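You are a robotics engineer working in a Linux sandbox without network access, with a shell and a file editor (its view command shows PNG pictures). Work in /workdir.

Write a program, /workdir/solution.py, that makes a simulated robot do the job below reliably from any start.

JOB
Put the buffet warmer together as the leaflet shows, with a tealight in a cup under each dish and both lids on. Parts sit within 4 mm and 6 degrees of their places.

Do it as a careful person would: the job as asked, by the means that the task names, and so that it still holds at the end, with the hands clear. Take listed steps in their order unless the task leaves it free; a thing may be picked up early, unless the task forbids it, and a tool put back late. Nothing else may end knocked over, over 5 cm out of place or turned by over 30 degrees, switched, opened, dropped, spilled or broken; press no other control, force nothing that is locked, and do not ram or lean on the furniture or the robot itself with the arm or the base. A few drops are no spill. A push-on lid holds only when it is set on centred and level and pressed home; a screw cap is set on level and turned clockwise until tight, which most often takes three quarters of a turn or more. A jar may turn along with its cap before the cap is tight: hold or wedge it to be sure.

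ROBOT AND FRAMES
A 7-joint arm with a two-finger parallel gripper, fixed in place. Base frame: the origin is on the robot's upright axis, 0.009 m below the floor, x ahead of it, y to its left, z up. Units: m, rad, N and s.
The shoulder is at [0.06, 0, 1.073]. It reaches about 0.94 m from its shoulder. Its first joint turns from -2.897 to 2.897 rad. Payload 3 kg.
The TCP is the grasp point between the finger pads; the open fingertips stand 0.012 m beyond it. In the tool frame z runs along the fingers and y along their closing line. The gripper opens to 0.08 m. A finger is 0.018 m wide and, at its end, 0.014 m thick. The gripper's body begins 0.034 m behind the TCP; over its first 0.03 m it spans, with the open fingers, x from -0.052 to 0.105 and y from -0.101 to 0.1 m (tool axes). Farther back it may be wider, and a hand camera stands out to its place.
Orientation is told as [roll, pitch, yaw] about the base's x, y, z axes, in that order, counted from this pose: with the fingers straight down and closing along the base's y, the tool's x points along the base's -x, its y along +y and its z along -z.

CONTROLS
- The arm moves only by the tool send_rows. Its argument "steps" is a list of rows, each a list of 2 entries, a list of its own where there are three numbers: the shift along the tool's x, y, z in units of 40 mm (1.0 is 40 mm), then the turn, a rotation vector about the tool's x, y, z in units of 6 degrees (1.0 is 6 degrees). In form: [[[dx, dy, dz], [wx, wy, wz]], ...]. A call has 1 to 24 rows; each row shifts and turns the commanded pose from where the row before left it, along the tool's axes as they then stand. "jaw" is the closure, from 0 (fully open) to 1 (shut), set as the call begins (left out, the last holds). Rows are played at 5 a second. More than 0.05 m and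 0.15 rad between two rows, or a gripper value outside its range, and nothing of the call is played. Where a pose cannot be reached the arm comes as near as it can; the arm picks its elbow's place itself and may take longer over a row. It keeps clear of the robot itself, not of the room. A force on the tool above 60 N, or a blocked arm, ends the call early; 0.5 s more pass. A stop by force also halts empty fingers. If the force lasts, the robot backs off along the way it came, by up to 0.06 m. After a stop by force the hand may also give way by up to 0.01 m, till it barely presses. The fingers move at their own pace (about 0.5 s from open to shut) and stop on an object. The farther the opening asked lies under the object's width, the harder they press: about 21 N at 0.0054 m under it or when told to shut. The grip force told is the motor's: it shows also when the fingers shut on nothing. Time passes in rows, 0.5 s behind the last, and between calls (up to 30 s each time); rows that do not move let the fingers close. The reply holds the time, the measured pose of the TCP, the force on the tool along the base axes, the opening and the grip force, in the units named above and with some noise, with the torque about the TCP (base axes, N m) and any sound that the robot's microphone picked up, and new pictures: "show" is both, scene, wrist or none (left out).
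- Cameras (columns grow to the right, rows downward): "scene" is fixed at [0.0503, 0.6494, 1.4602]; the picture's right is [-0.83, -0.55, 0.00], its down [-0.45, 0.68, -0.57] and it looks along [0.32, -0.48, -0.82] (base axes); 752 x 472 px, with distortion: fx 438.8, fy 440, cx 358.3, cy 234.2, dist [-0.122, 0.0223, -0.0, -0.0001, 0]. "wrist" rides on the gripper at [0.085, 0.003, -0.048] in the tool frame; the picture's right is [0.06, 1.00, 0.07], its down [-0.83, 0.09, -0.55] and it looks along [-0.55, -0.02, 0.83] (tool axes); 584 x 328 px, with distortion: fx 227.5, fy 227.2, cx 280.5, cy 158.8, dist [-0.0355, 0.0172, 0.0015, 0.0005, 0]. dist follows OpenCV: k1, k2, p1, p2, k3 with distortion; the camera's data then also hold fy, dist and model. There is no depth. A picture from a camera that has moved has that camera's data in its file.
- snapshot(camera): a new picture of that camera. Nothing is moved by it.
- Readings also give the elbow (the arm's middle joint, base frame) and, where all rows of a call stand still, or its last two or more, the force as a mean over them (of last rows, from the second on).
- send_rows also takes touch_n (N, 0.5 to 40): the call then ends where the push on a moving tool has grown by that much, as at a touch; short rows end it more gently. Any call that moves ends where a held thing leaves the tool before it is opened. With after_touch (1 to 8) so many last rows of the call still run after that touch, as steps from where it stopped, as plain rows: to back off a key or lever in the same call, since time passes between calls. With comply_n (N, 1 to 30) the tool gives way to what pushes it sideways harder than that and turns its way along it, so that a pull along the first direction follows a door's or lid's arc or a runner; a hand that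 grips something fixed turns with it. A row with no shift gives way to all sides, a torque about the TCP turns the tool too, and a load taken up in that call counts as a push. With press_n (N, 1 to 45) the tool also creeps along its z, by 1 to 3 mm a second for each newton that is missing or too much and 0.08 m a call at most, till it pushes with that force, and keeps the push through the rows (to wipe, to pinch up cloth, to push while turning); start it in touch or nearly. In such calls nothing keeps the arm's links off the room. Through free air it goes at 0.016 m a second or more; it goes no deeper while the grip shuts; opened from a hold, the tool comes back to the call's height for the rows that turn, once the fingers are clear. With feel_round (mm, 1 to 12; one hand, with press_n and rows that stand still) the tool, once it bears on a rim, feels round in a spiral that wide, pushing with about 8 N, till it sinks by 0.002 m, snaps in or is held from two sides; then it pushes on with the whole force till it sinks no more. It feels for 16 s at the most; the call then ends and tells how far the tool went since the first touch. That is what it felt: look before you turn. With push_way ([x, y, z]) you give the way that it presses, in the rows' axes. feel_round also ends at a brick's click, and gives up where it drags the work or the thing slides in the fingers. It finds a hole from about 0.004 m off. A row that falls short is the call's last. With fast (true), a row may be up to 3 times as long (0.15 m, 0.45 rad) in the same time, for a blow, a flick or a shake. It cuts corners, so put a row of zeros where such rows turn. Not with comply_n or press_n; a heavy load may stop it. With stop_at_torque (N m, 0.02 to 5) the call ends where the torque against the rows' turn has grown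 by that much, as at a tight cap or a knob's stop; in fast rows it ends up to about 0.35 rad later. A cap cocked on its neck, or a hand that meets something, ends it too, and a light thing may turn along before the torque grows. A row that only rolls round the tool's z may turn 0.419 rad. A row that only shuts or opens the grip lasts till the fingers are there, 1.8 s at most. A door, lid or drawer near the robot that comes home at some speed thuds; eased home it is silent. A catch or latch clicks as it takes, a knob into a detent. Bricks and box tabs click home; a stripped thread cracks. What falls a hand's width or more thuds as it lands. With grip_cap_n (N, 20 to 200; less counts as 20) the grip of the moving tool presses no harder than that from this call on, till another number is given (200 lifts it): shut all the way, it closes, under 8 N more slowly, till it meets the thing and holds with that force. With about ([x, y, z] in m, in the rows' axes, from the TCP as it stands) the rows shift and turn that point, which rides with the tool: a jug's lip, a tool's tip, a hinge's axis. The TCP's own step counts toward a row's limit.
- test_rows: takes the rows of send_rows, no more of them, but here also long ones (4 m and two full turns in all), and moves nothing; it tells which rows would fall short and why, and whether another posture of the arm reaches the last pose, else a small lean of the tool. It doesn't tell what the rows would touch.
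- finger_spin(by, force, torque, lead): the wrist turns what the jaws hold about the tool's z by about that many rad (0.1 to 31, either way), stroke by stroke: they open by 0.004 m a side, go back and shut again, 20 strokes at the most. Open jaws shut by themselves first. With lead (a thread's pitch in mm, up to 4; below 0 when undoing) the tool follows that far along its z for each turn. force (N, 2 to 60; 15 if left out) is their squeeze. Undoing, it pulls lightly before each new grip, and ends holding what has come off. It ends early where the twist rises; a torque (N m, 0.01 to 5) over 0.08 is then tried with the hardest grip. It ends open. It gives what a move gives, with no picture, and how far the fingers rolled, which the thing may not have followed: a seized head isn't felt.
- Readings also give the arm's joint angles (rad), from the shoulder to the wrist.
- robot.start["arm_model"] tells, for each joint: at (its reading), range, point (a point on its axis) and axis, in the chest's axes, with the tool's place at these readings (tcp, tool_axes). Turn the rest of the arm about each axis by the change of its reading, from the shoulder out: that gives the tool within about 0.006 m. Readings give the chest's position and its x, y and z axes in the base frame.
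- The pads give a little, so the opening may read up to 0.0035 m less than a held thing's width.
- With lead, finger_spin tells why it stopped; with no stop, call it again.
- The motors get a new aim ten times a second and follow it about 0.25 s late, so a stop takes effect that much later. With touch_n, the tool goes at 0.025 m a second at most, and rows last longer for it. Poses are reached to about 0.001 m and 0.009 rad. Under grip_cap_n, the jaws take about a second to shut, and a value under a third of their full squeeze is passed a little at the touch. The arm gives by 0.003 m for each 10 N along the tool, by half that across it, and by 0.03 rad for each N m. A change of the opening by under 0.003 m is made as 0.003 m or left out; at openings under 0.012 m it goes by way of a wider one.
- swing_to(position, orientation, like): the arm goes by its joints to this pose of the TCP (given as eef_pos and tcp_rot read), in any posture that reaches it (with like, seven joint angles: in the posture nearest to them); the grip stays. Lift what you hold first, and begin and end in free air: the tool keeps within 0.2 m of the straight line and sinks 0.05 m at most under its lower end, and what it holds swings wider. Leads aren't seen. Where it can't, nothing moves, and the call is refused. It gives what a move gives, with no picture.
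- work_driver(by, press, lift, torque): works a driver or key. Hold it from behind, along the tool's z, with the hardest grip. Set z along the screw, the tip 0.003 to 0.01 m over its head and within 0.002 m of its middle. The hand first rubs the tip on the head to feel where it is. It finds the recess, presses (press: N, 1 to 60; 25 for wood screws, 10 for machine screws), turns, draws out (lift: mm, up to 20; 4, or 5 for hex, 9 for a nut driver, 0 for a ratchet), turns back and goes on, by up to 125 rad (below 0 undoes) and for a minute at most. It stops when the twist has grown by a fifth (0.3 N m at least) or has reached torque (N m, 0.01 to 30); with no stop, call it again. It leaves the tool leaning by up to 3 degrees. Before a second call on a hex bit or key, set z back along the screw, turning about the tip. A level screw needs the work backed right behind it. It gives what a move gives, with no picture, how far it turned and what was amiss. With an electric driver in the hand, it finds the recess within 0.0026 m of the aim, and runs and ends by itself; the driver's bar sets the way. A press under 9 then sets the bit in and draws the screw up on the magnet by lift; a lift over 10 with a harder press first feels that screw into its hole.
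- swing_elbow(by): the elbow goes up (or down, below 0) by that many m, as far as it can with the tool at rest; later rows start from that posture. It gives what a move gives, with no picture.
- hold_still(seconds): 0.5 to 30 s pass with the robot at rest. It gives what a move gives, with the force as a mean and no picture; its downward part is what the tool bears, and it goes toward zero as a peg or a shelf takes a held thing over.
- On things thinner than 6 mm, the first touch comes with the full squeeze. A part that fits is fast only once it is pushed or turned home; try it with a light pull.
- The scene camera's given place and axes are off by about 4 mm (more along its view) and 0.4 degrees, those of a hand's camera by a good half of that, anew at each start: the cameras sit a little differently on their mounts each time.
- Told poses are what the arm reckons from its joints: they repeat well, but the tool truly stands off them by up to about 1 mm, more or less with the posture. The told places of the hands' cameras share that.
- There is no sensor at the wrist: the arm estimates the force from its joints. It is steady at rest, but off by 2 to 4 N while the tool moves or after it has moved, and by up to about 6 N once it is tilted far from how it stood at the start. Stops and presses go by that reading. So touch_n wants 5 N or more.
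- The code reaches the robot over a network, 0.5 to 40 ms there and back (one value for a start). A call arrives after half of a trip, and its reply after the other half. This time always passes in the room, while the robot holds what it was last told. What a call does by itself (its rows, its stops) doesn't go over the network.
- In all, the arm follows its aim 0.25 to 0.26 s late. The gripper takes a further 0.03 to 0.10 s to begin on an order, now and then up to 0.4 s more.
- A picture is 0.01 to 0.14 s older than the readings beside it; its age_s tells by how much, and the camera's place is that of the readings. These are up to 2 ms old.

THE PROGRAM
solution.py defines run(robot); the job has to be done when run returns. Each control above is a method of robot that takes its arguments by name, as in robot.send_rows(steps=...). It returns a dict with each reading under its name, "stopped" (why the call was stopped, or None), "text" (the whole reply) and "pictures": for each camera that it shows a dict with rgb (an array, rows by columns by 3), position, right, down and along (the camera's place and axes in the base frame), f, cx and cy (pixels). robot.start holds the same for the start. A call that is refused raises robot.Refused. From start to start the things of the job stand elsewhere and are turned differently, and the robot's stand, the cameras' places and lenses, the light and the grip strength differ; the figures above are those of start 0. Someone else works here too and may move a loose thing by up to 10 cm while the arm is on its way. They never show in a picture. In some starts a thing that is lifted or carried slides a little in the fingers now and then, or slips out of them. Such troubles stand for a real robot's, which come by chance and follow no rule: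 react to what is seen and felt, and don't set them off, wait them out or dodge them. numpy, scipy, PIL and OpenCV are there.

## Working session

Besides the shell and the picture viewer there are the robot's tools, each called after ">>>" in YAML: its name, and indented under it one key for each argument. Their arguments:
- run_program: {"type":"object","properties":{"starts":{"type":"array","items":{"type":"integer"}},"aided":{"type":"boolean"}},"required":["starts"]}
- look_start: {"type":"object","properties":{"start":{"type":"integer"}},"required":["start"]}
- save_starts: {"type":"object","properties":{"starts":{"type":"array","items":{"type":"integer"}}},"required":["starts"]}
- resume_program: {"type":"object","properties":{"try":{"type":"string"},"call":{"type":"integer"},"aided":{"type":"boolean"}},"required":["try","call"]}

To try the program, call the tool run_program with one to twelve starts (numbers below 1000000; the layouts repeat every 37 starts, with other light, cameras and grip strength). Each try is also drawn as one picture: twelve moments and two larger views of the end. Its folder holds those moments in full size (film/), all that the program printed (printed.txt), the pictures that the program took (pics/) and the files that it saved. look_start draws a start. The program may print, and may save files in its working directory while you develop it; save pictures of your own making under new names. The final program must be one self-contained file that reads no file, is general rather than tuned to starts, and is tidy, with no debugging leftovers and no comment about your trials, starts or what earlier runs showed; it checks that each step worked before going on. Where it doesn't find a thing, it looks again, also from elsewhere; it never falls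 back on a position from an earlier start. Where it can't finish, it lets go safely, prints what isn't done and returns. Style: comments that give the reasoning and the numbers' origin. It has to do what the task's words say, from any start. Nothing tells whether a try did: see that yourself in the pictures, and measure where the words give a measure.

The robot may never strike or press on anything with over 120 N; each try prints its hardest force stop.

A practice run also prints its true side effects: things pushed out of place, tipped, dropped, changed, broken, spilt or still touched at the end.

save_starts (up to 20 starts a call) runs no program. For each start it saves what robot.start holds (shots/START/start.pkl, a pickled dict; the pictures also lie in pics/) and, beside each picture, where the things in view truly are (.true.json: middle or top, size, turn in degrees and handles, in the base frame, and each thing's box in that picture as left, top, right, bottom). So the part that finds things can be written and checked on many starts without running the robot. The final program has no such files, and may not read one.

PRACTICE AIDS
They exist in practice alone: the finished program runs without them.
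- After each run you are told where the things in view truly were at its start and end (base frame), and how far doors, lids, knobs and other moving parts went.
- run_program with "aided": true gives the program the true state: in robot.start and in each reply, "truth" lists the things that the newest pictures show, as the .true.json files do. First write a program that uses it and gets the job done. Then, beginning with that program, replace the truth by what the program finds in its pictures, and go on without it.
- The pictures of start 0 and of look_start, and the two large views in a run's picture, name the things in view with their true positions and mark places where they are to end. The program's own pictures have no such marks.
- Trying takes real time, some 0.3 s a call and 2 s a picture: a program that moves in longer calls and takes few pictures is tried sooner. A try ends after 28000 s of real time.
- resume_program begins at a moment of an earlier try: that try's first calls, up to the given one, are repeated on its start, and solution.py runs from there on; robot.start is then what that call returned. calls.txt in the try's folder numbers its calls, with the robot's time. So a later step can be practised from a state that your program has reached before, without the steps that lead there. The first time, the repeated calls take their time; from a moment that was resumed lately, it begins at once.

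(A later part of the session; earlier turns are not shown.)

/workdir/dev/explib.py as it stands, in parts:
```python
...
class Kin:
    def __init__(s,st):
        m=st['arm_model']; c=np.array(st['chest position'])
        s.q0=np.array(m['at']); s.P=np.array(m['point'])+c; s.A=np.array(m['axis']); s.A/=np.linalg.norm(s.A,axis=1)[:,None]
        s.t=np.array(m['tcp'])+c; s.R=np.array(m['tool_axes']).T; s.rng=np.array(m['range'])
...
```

>>> run_program:
  starts: [9]
  aided: true

```text
start 9: the program ran to its end; ended at 177 s after 77 calls; force stops 0; side effects: none; picture: runs/005_start9/film.png
truly, at the start (base frame, m): warmer base middle [0.567, 0.477, 0.75], turned -49.0 degrees; top frame middle [0.435, 0.37, 0.752], turned 124.0 degrees; side panel middle [0.724, 0.281, 0.798], turned 133.0 degrees; burner cup middle [0.577, 0.235, 0.752], turned 41.0 degrees; tealight middle [0.682, 0.085, 0.749], turned 30.0 degrees; small steel dish middle [0.236, 0.55, 0.769], turned 71.0 degrees; small steel lid middle [0.145, 0.682, 0.761], turned -171.0 degrees; side panel middle [0.748, 0.314, 0.798], turned 133.0 degrees; burner cup middle [0.661, 0.16, 0.752], turned 144.0 degrees; tealight middle [0.634, 0.267, 0.756], turned 79.0 degrees; small steel dish middle [0.364, 0.65, 0.769], turned -21.0 degrees; small steel lid middle [0.267, 0.769, 0.761], turned 103.0 degrees; serving board middle [0.274, 0.66, 0.741], turned -57.0 degrees
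truly, at the end (base frame, m): warmer base middle [0.567, 0.477, 0.75], turned -49.0 degrees; top frame middle [0.435, 0.37, 0.752], turned 124.0 degrees; side panel middle [0.724, 0.281, 0.798], turned 133.0 degrees; burner cup middle [0.577, 0.235, 0.752], turned 41.0 degrees; small steel dish middle [0.236, 0.55, 0.769], turned 71.0 degrees; small steel lid middle [0.145, 0.682, 0.761], turned -171.0 degrees; side panel middle [0.748, 0.314, 0.798], turned 133.0 degrees; burner cup middle [0.661, 0.16, 0.752], turned 144.0 degrees; tealight middle [0.634, 0.267, 0.756], turned 79.0 degrees; small steel dish middle [0.364, 0.65, 0.769], turned -21.0 degrees; small steel lid middle [0.267, 0.769, 0.761], turned 103.0 degrees; buffet warmer leaflet middle [0.838, 0.563, 0.87], turned -61.0 degrees; slotted board middle [0.677, 0.248, 0.749], turned -47.0 degrees; serving board middle [0.274, 0.66, 0.741], turned -57.0 degrees
  0.3] [-0.0009 -0.0026 -0.0014] None [0.426, 0.538, -0.002, 1.524, 0.005, 1.375, -0.003] 148.9 F [0.7, -0.2, -1.2] [-0.11, 0.03, -0.02] w 0.0799 0.0
side panel q[ 0.4   0.56  0.    1.35  0.    1.22 -0.  ] [0.7194 0.2791 1.0362] err [0.1 0.3 0.5] [-0.0028 -0.0012  0.0027] None [0.408, 0.565, -0.009, 1.349, 0.002, 1.227, -0.003] 150.0 F [0.3, -0.2, -1.8] [-0.02, -0.12, 0.07] w 0.0799 0.0
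side panel [0.7498 0.2919 0.9312] err [ 0.3 -0.3 -0.7] [ 0.0028  0.0012 -0.0063] None [0.401, 0.784, -0.002, 1.26, 0.007, 1.098, 0.002] 152.3 F [0.0, 0.6, -3.2] [-0.08, -0.04, 0.06] w 0.0799 0.0
side panel [0.6893 0.2663 0.9566] err [-0.2  0.1  0.6] [ 0.0046 -0.0013  0.002 ] None [0.398, 0.396, 0.003, 1.955, 0.007, 0.438, -0.007] 153.8 F [-0.8, -2.0, -2.2] [0.21, -0.18, 0.04] w 0.0799 0.2
side panel [0.7197 0.2995 0.9599] err [-0.3  0.3 -0.6] [-0.0015 -0.0024 -0.0013] None [0.234, 0.672, 0.26, 1.398, -0.183, 1.094, -1.278] 157.1 F [-0.1, -1.1, -1.8] [0.02, -0.2, 0.14] w 0.0799 0.2
side panel [0.7052 0.278  0.9599] err [-0.  -0.3 -0.1] [-0.0023  0.0017 -0.0002] None [-0.002, 0.648, 0.522, 1.513, -0.349, 1.077, -2.7] 160.4 F [-0.1, 0.6, -1.3] [0.01, 0.01, -0.06] w 0.0799 0.0
side panel [0.7848 0.3067 0.947 ] err [-30.  -10.7   4.9] [0.1582 0.0472 1.0541] None [0.403, 1.19, 0.12, 0.447, -0.222, 1.723, -1.025] 164.7 F [0.4, 0.8, -2.1] [-0.08, -0.01, -0.12] w 0.0799 0.0
side panel [0.7343 0.265  0.9599] err [ 0.1 -0.2 -0.2] [ 0.0038 -0.0023 -0.0023] None [0.597, 0.677, -0.298, 1.398, 0.211, 1.094, 1.265] 169.7 F [0.0, -0.8, -1.9] [0.14, -0.02, -0.1] w 0.0799 0.1
go [0.7344 0.2648 1.    ] err [ 0.   0.2 -0.8] [0. 0. 0.] None [0.595, 0.641, -0.304, 1.354, 0.197, 1.173, 1.274] 170.8 F [0.3, -0.5, -3.4] [0.06, -0.12, -0.02] w 0.0799 0.0
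swing q[ 0.75  0.57  0.    1.57  0.    1.   -0.  ] [0.567 0.477 0.95 ] err [-0.2 -0.1  0.5] [ 0.0001  0.0028 -0.0009] None [0.724, 0.571, 0.035, 1.567, -0.021, 1.007, 0.012] 173.2 F [0.3, -0.5, -1.3] [0.01, -0.1, -0.01] w 0.0799 0.2
jaw [0.5668 0.4769 0.9505] err [-0.2  0.  -0.5] [-0.0015 -0.0014  0.    ] None [0.726, 0.571, 0.035, 1.569, -0.023, 1.004, 0.012] 174.5 F [-0.6, -0.5, -1.6] [0.02, -0.16, -0.06] w 0.04 0.1
jaw [0.5666 0.4769 0.95  ] err [0. 0. 0.] [0. 0. 0.] None [0.726, 0.571, 0.035, 1.569, -0.023, 1.004, 0.012] 175.9 F [-0.5, -0.5, -1.9] [0.01, -0.16, -0.06] w 0.0099 0.1
jaw [0.5666 0.4769 0.95  ] err [0. 0. 0.] [0. 0. 0.] None [0.726, 0.571, 0.035, 1.569, -0.023, 1.004, 0.012] 177.2 F [-0.6, -0.5, -1.7] [0.01, -0.17, -0.06] w 0.0 44.8
```

```bash
cd /workdir; ls -la runs/005_start9; df -h . | tail -1; cut -c1-230 runs/005_start9/printed.txt | head -40; cat > dev/vis.py <<'E'
import numpy as np,cv2,pickle
from scipy.spatial.transform import Rotation as Rot
R0=np.diag([-1.,1,-1])
def tile(ims,cols,out,scale=1):
    h=max(i.shape[0] for i in ims); w=max(i.shape[1] for i in ims); rows=(len(ims)+cols-1)//cols
    M=np.zeros((rows*h,cols*w,3),np.uint8)
    for k,i in enumerate(ims): M[k//cols*h:k//cols*h+i.shape[0],k%cols*w:k%cols*w+i.shape[1]]=i
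    if scale!=1: M=cv2.resize(M,None,fx=scale,fy=scale,interpolation=cv2.INTER_AREA if scale<1 else cv2.INTER_CUBIC)
    cv2.imwrite(out,M[...,::-1])
def proj(p,X):
    R=np.array([p['right'],p['down'],p['along']]); c=(X-p['position'])@R.T; x=c[...,0]/c[...,2]; y=c[...,1]/c[...,2]
    k1,k2,p1,p2,k3=p['dist']; r=x*x+y*y; g=1+k1*r+k2*r*r
    return np.stack([p['f']*(x*g+2*p1*x*y+p2*(r+2*x*x))+p['cx'],p['fy']*(y*g+p1*(r+2*y*y)+2*p2*x*y)+p['cy']],-1)
def gam(i,g=.6): return (255*(np.clip(i,0,255)/255.)**g).astype(np.uint8)
def rect(p,o,u,v,ur,vr,res,grid=.01,g=.6,pr=None):
    a=np.arange(ur[0],ur[1],res); b=np.arange(vr[0],vr[1],res); X=o+a[None,:,None]*u+b[:,None,None]*v
    m=(pr(X) if pr else proj(p,X)).astype(np.float32); im=gam(cv2.remap(p['rgb'],m[...,0],m[...,1],cv2.INTER_CUBIC),g)
    if grid:
        for x in np.arange(np.ceil(ur[0]/grid),ur[1]/grid):
            for y in np.arange(np.ceil(vr[0]/grid),vr[1]/grid): cv2.circle(im,(int(round((x*grid-ur[0])/res)),int(round((y*grid-vr[0])/res))),1,(255,0,0) if x==0 or y==0 else (0,255,255),-1)
            if x%2==0: cv2.putText(im,'%d'%round(x*grid*1000),(int((x*grid-ur[0])/res)-10,10),0,.35,(255,255,0))
        for y in np.arange(np.ceil(vr[0]/grid),vr[1]/grid):
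            if y%2==0: cv2.putText(im,'%d'%round(y*grid*1000),(0,int((y*grid-vr[0])/res)+3),0,.35,(255,255,0))
    return im
def tool(o): return np.array(o['eef_pos']),Rot.from_euler('xyz',o['tcp_rot']).as_matrix()@R0
E
cd dev; python3 - <<'E'
from vis import *
L=pickle.load(open('../runs/005_start9/log.pkl','rb'))
ims=[]
for t,o in L:
    if t.startswith('hand'):
        p,R=tool(o); s=o['pictures']['scene']
        k=int(t[4])
        if k<4: ims.append(rect(s,p,R[:,1 if k%2==0 else 0],R[:,2],(-.14,.14),(-.16,.04),.0003))
tile(ims,2,'../view/a.png')
E
```

```text
total 38420
drwxr-xr-x 4 agent agent     4096 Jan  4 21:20 .
drwxr-xr-x 6 agent agent     4096 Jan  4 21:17 ..
-rw-r--r-- 1 agent agent     1552 Jan  1  1970 calls.txt
drwxr-xr-x 2 agent agent     4096 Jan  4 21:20 film
-rw-r--r-- 1 agent agent  1432046 Jan  1  1970 film.png
-rw-r--r-- 1 agent agent 37861352 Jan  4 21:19 log.pkl
drwxr-xr-x 2 agent agent     4096 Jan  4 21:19 pics
-rw-r--r-- 1 agent agent    12694 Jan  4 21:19 printed.txt
-rw-r--r-- 1 agent agent     5025 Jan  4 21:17 solution.py
/dev/vda        252G  1.5G   80G   2% /
[0.341527 0.458267 1.006626] -1.8669673763528394
hand0 q[ 1.02  0.09  0.    2.22  0.    0.83 -3.4 ] [0.3415 0.4583 0.9766] err [-0.1  0.2 -0. ] [-0.0025 -0.0013 -0.004 ] None [0.869, 0.091, 0.154, 2.218, -0.023, 0.836, -3.375] 6.6 F [-0.9, 0.4, -1.4] [-0.15, -0.15, 0.1] w 0.0799
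hand1 q[1.02 0.09 0.   2.22 0.   0.83 1.32] [0.3415 0.4583 0.9766] err [-0.2  0.  -0.3] [-0.0013  0.0025 -0.0028] None [0.974, 0.089, 0.047, 2.218, -0.003, 0.834, 1.321] 14.4 F [-1.2, 0.0, -1.5] [0.01, -0.26, 0.07] w 0.0799 0.0
hand2 q[ 1.02  0.09  0.    2.22  0.    0.83 -0.26] [0.3415 0.4583 0.9766] err [-0.4  0.3 -0.3] [-0.0023  0.0028 -0.0036] None [0.88, 0.091, 0.143, 2.217, -0.016, 0.84, -0.239] 18.0 F [0.4, -0.4, -1.6] [0.17, -0.07, 0.05] w 0.0799 
hand3 q[ 1.02  0.09  0.    2.22  0.    0.83 -1.83] [0.3415 0.4583 0.9766] err [-0.2  0.1 -0.1] [-0.002   0.0037 -0.0004] None [0.911, 0.091, 0.11, 2.217, -0.01, 0.838, -1.817] 21.6 F [-1.4, 0.6, -1.7] [-0.14, -0.24, 0.04] w 0.0799
hand4 q[1.02 0.09 0.   2.22 0.   0.83 0.59] [0.3415 0.4583 0.9766] err [0.2 0.5 0.3] [-0.001  -0.0027 -0.    ] None [0.965, 0.089, 0.056, 2.218, -0.01, 0.834, 0.595] 26.2 F [-0.5, 1.0, -2.3] [-0.1, -0.16, -0.1] w 0.0799 0.1
hand5 q[ 1.02  0.09  0.    2.22  0.    0.83 -1.1 ] [0.3415 0.4583 0.9766] err [ 0.1  0.2 -0. ] [-0.0027  0.0007  0.0008] None [1.023, 0.089, -0.003, 2.218, 0.0, 0.836, -1.096] 29.9 F [-0.3, 0.4, -1.8] [-0.03, -0.14, -0.1] w 0.0799
clock: 30.7
eef_pos: [0.3416, 0.4585, 0.9766]
tcp_rot: [0.002, 0.0, 2.115]
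contact_force: [-0.4, 0.4, -1.9]
mean force: [-0.31, 0.43, -1.86]
wrist_torque: [-0.02, -0.15, -0.1]
gripper_width: 0.0799
grasp_force: 0.0
joint angles: [1.023, 0.089, -0.003, 2.218, 0.0, 0.836, -1.096]
elbow: [0.1181, 0.094, 1.38]
joints allow a turn about the tool's z of: [3.142, -2.443]
chest position: [-0.0001, 0.0002, 1.073]
chest axes: [[1.0, 0.0, 0.0], [0.0, 1.0, 0.0], [0.0, 0.0, 1.0]]
go [0.3416 0.4585 0.9766] err [0. 0. 0.] [0. 0. 0.] None [1.023, 0.089, -0.003, 2.218, 0.0, 0.836, -1.096] 31.6 F [-0.4, 0.3, -1.9] [-0.02, -0.15, -0.1] w 0.0799 0.0
warmer base q[ 0.75  0.51  0.    1.56  0.    1.07 -0.  ] [0.5634 0.4736 0.9882] err [-0.1 -0.4 -0.3] [-0.0015 -0.0014 -0.0009] None [0.777, 0.511, -0.026, 1.564, 0.012, 1.066, -0.005] 33.8 F [-1.2, -1.2, -2.4] [-0.04, -0.2, 0.05] 
warmer base [0.5874 0.4962 0.8832] err [-0.3 -0.2  0.3] [ 0.0031  0.007  -0.0029] None [0.761, 0.754, -0.01, 1.438, 0.017, 0.953, -0.007] 36.0 F [-1.2, -0.8, -2.6] [-0.02, -0.15, 0.05] w 0.0799 0.0
warmer base [0.5396 0.4512 0.9086] err [ 0.   0.5 -0.3] [-0.0034 -0.0019  0.0037] None [0.766, 0.426, -0.01, 2.059, 0.005, 0.305, -0.005] 37.7 F [-0.3, 0.1, -1.3] [-0.02, -0.11, 0.1] w 0.0799 0.1
warmer base [0.5565 0.4928 0.9119] err [ 0.7 -0.2 -0.4] [ 0.0033 -0.0014 -0.0049] None [0.541, 0.653, 0.293, 1.571, -0.216, 0.946, -1.246] 41.0 F [-1.6, 1.0, -1.5] [-0.19, -0.35, 0.1] w 0.0799 0.1
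warmer base [0.5504 0.4677 0.9119] err [0.1 0.4 0. ] [ 0.001  -0.0017 -0.0017] None [0.304, 0.641, 0.543, 1.672, -0.394, 0.937, -2.658] 44.3 F [-0.4, 1.0, -2.3] [-0.12, -0.13, 0.04] w 0.0799 0.0
warmer base [0.6151 0.5222 0.899 ] err [-13.   -9.8   1.9] [0.0568 0.0458 0.5037] None [0.756, 1.253, 0.082, 0.452, -0.143, 1.714, -0.478] 49.8 F [-0.7, 0.6, -0.5] [0.06, -0.09, 0.07] w 0.0799 0.0
warmer base [0.5822 0.4656 0.9119] err [ 0.7 -0.1  0. ] [ 0.0046  0.0028 -0.0019] None [0.976, 0.656, -0.305, 1.567, 0.236, 0.953, 1.241] 53.8 F [-0.6, 0.3, -2.6] [-0.08, -0.09, 0.08] w 0.0799 0.0
warmer base [0.5148 0.5774 0.8181] err [-0.6 -0.2 -0.4] [-0.0015 -0.0013  0.0014] None [0.908, 0.895, -0.005, 1.368, 0.003, 0.878, 0.187] 56.9 F [-1.3, -0.6, -2.2] [0.11, -0.23, 0.01] w 0.0799 0.1
warmer base [0.6456 0.3996 0.8538] err [-0.2 -0.5  0.4] [-0.0015 -0.0013  0.0004] None [0.642, 0.749, -0.052, 1.532, 0.047, 0.862, -0.143] 59.0 F [-0.3, -0.8, -1.9] [-0.02, -0.09, 0.02] w 0.0799 0.0
go [0.6454 0.3991 0.97  ] err [ 0.8  0.1 -0.1] [-0.     0.     0.001] None [0.637, 0.592, -0.051, 1.482, 0.03, 1.068, -0.134] 60.3 F [0.5, 0.5, -1.7] [-0.04, -0.03, -0.07] w 0.0799 0.2
top frame q[ 0.78  0.02  0.    2.26  0.    0.85 -0.  ] [0.4314 0.3665 0.9902] err [-0.2  0.1 -0.1] [ 0.      0.     -0.0017] None [0.744, 0.023, 0.035, 2.264, -0.002, 0.855, 0.003] 62.3 F [1.2, -0.7, -2.2] [0.11, 0.05, -0.02] w 0.
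top frame [0.4549 0.3897 0.8852] err [-0.1 -0.3  0.9] [-0.0014  0.0014 -0.0017] None [0.791, 0.295, -0.012, 2.204, 0.005, 0.644, -0.002] 64.6 F [-1.1, 0.3, -0.8] [-0.09, -0.24, 0.12] w 0.0799 0.1
top frame [0.4082 0.3436 0.9106] err [ 0.4  0.5 -0.4] [-0.0006 -0.002   0.0076] None [0.785, 0.044, -0.005, 2.653, 0.007, 0.094, -0.014] 66.1 F [-0.7, 0.4, -2.2] [0.02, -0.2, 0.05] w 0.0799 0.1
top frame [0.4241 0.3856 0.9139] err [-0.5 -0.1 -0.2] [ 0.0044  0.0006 -0.0037] None [0.67, 0.182, 0.143, 2.288, -0.037, 0.672, -1.335] 69.2 F [0.1, -0.7, -2.2] [-0.02, -0.21, 0.03] w 0.0799 0.0
top frame [0.4187 0.3603 0.9139] err [0.5 0.  0. ] [ 0.0036 -0.006   0.0025] None [0.492, 0.131, 0.291, 2.365, -0.065, 0.646, -2.848] 72.5 F [-0.9, 0.2, -2.5] [-0.05, -0.2, 0.02] w 0.0799 0.1
top frame [0.482  0.4163 0.901 ] err [ 0.  -0.4 -0.8] [-0.0063  0.0064 -0.0017] None [0.864, 0.508, -0.098, 1.768, 0.049, 1.178, -0.031] 78.6 F [0.6, 0.0, -1.9] [-0.05, -0.01, 0.05] w 0.0799 0.2
top frame [0.4504 0.3589 0.9139] err [-0.1 -0.4 -0.3] [ 0.0024 -0.0018 -0.0037] None [1.023, 0.187, -0.279, 2.288, 0.084, 0.672, 1.309] 81.7 F [-0.9, -0.5, -2.3] [0.07, -0.08, 0.03] w 0.0799 0.1
top frame [0.4745 0.264  0.8201] err [-2.6  9.8 10.7] [-0.0015 -0.0013  0.2022] None [2.021, 1.557, -1.484, 2.29, 1.616, 1.494, 2.075] 85.6 F [0.2, -1.5, -0.8] [0.05, -0.07, 0.16] w 0.0799 0.1
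top frame [0.3515 0.4464 0.8201] err [ 119.9 -171.6   10.4] [ 0.0063 -0.0013  0.2022] None [2.016, 1.471, -1.457, 2.293, 1.576, 1.419, 2.072] 86.3 F [-0.6, -1.7, -1.3] [0.12, -0.12, -0.01] w 0.0799 0.0
```

View /workdir/view/a.png

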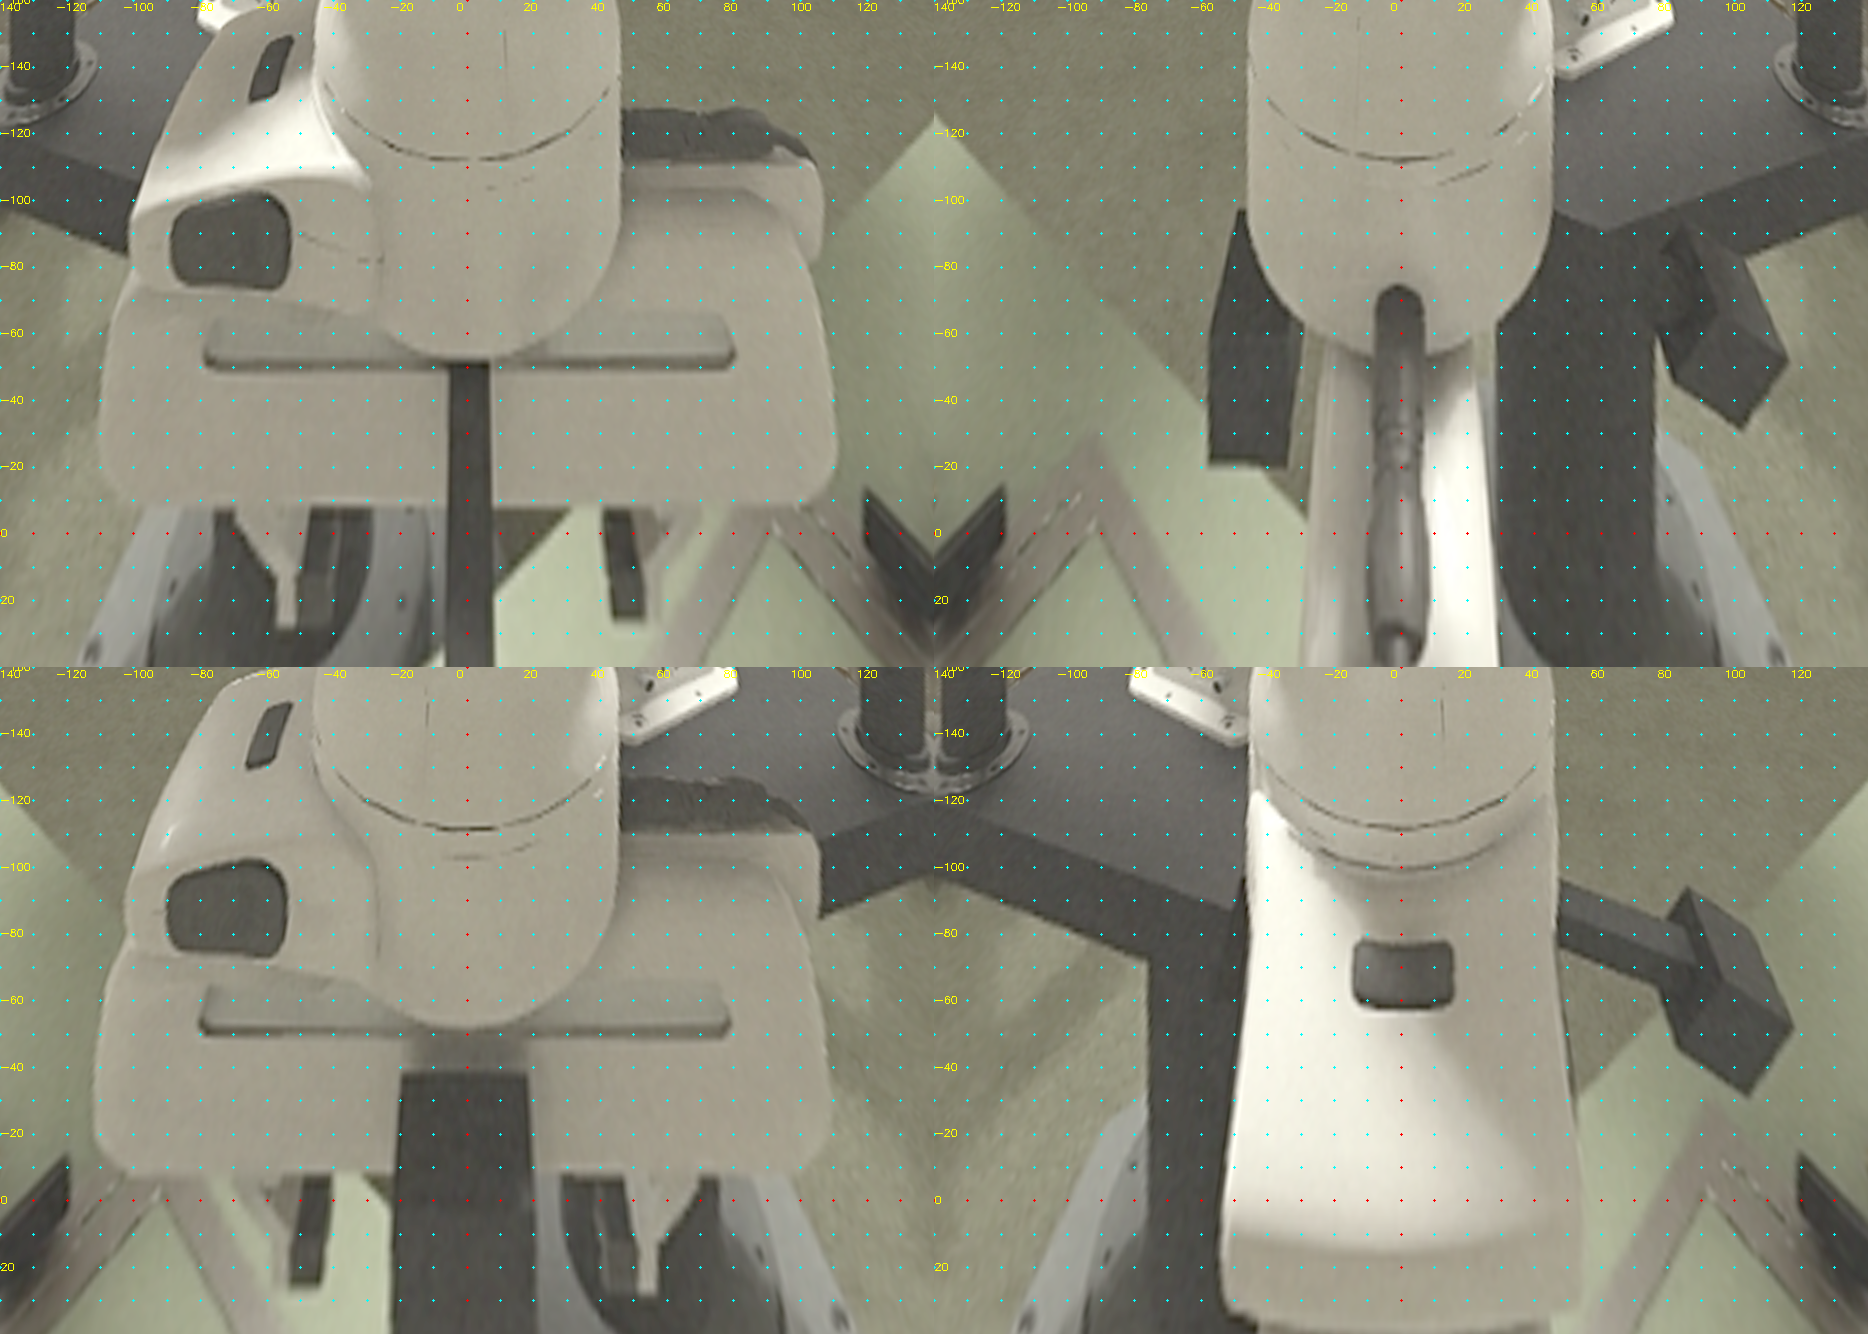

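```bash
cd /workdir/dev; python3 - <<'E'
from vis import *
L=pickle.load(open('../runs/005_start9/log.pkl','rb'))
for n,f in (('warmer base','a'),('small steel dish','b'),('small steel lid','b2'),('side panel','c'),('burner cup','d'),('top frame','e'),('jaw','f')):
    ims=[]
    for i,(t,o) in enumerate(L):
        if t==n:
            im=gam(o['pictures']['wrist']['rgb'],.7); cv2.putText(im,str(i),(3,14),0,.5,(255,255,0)); ims.append(im)
    globals()[f]=ims
tile(a+e[:6],3,'../view/a.png',1.1); tile(b+b2+f[2:],3,'../view/b.png',1.1);tile(c+d+f[:2],3,'../view/c.png',1.1)
E
```

```text
(no output)
```

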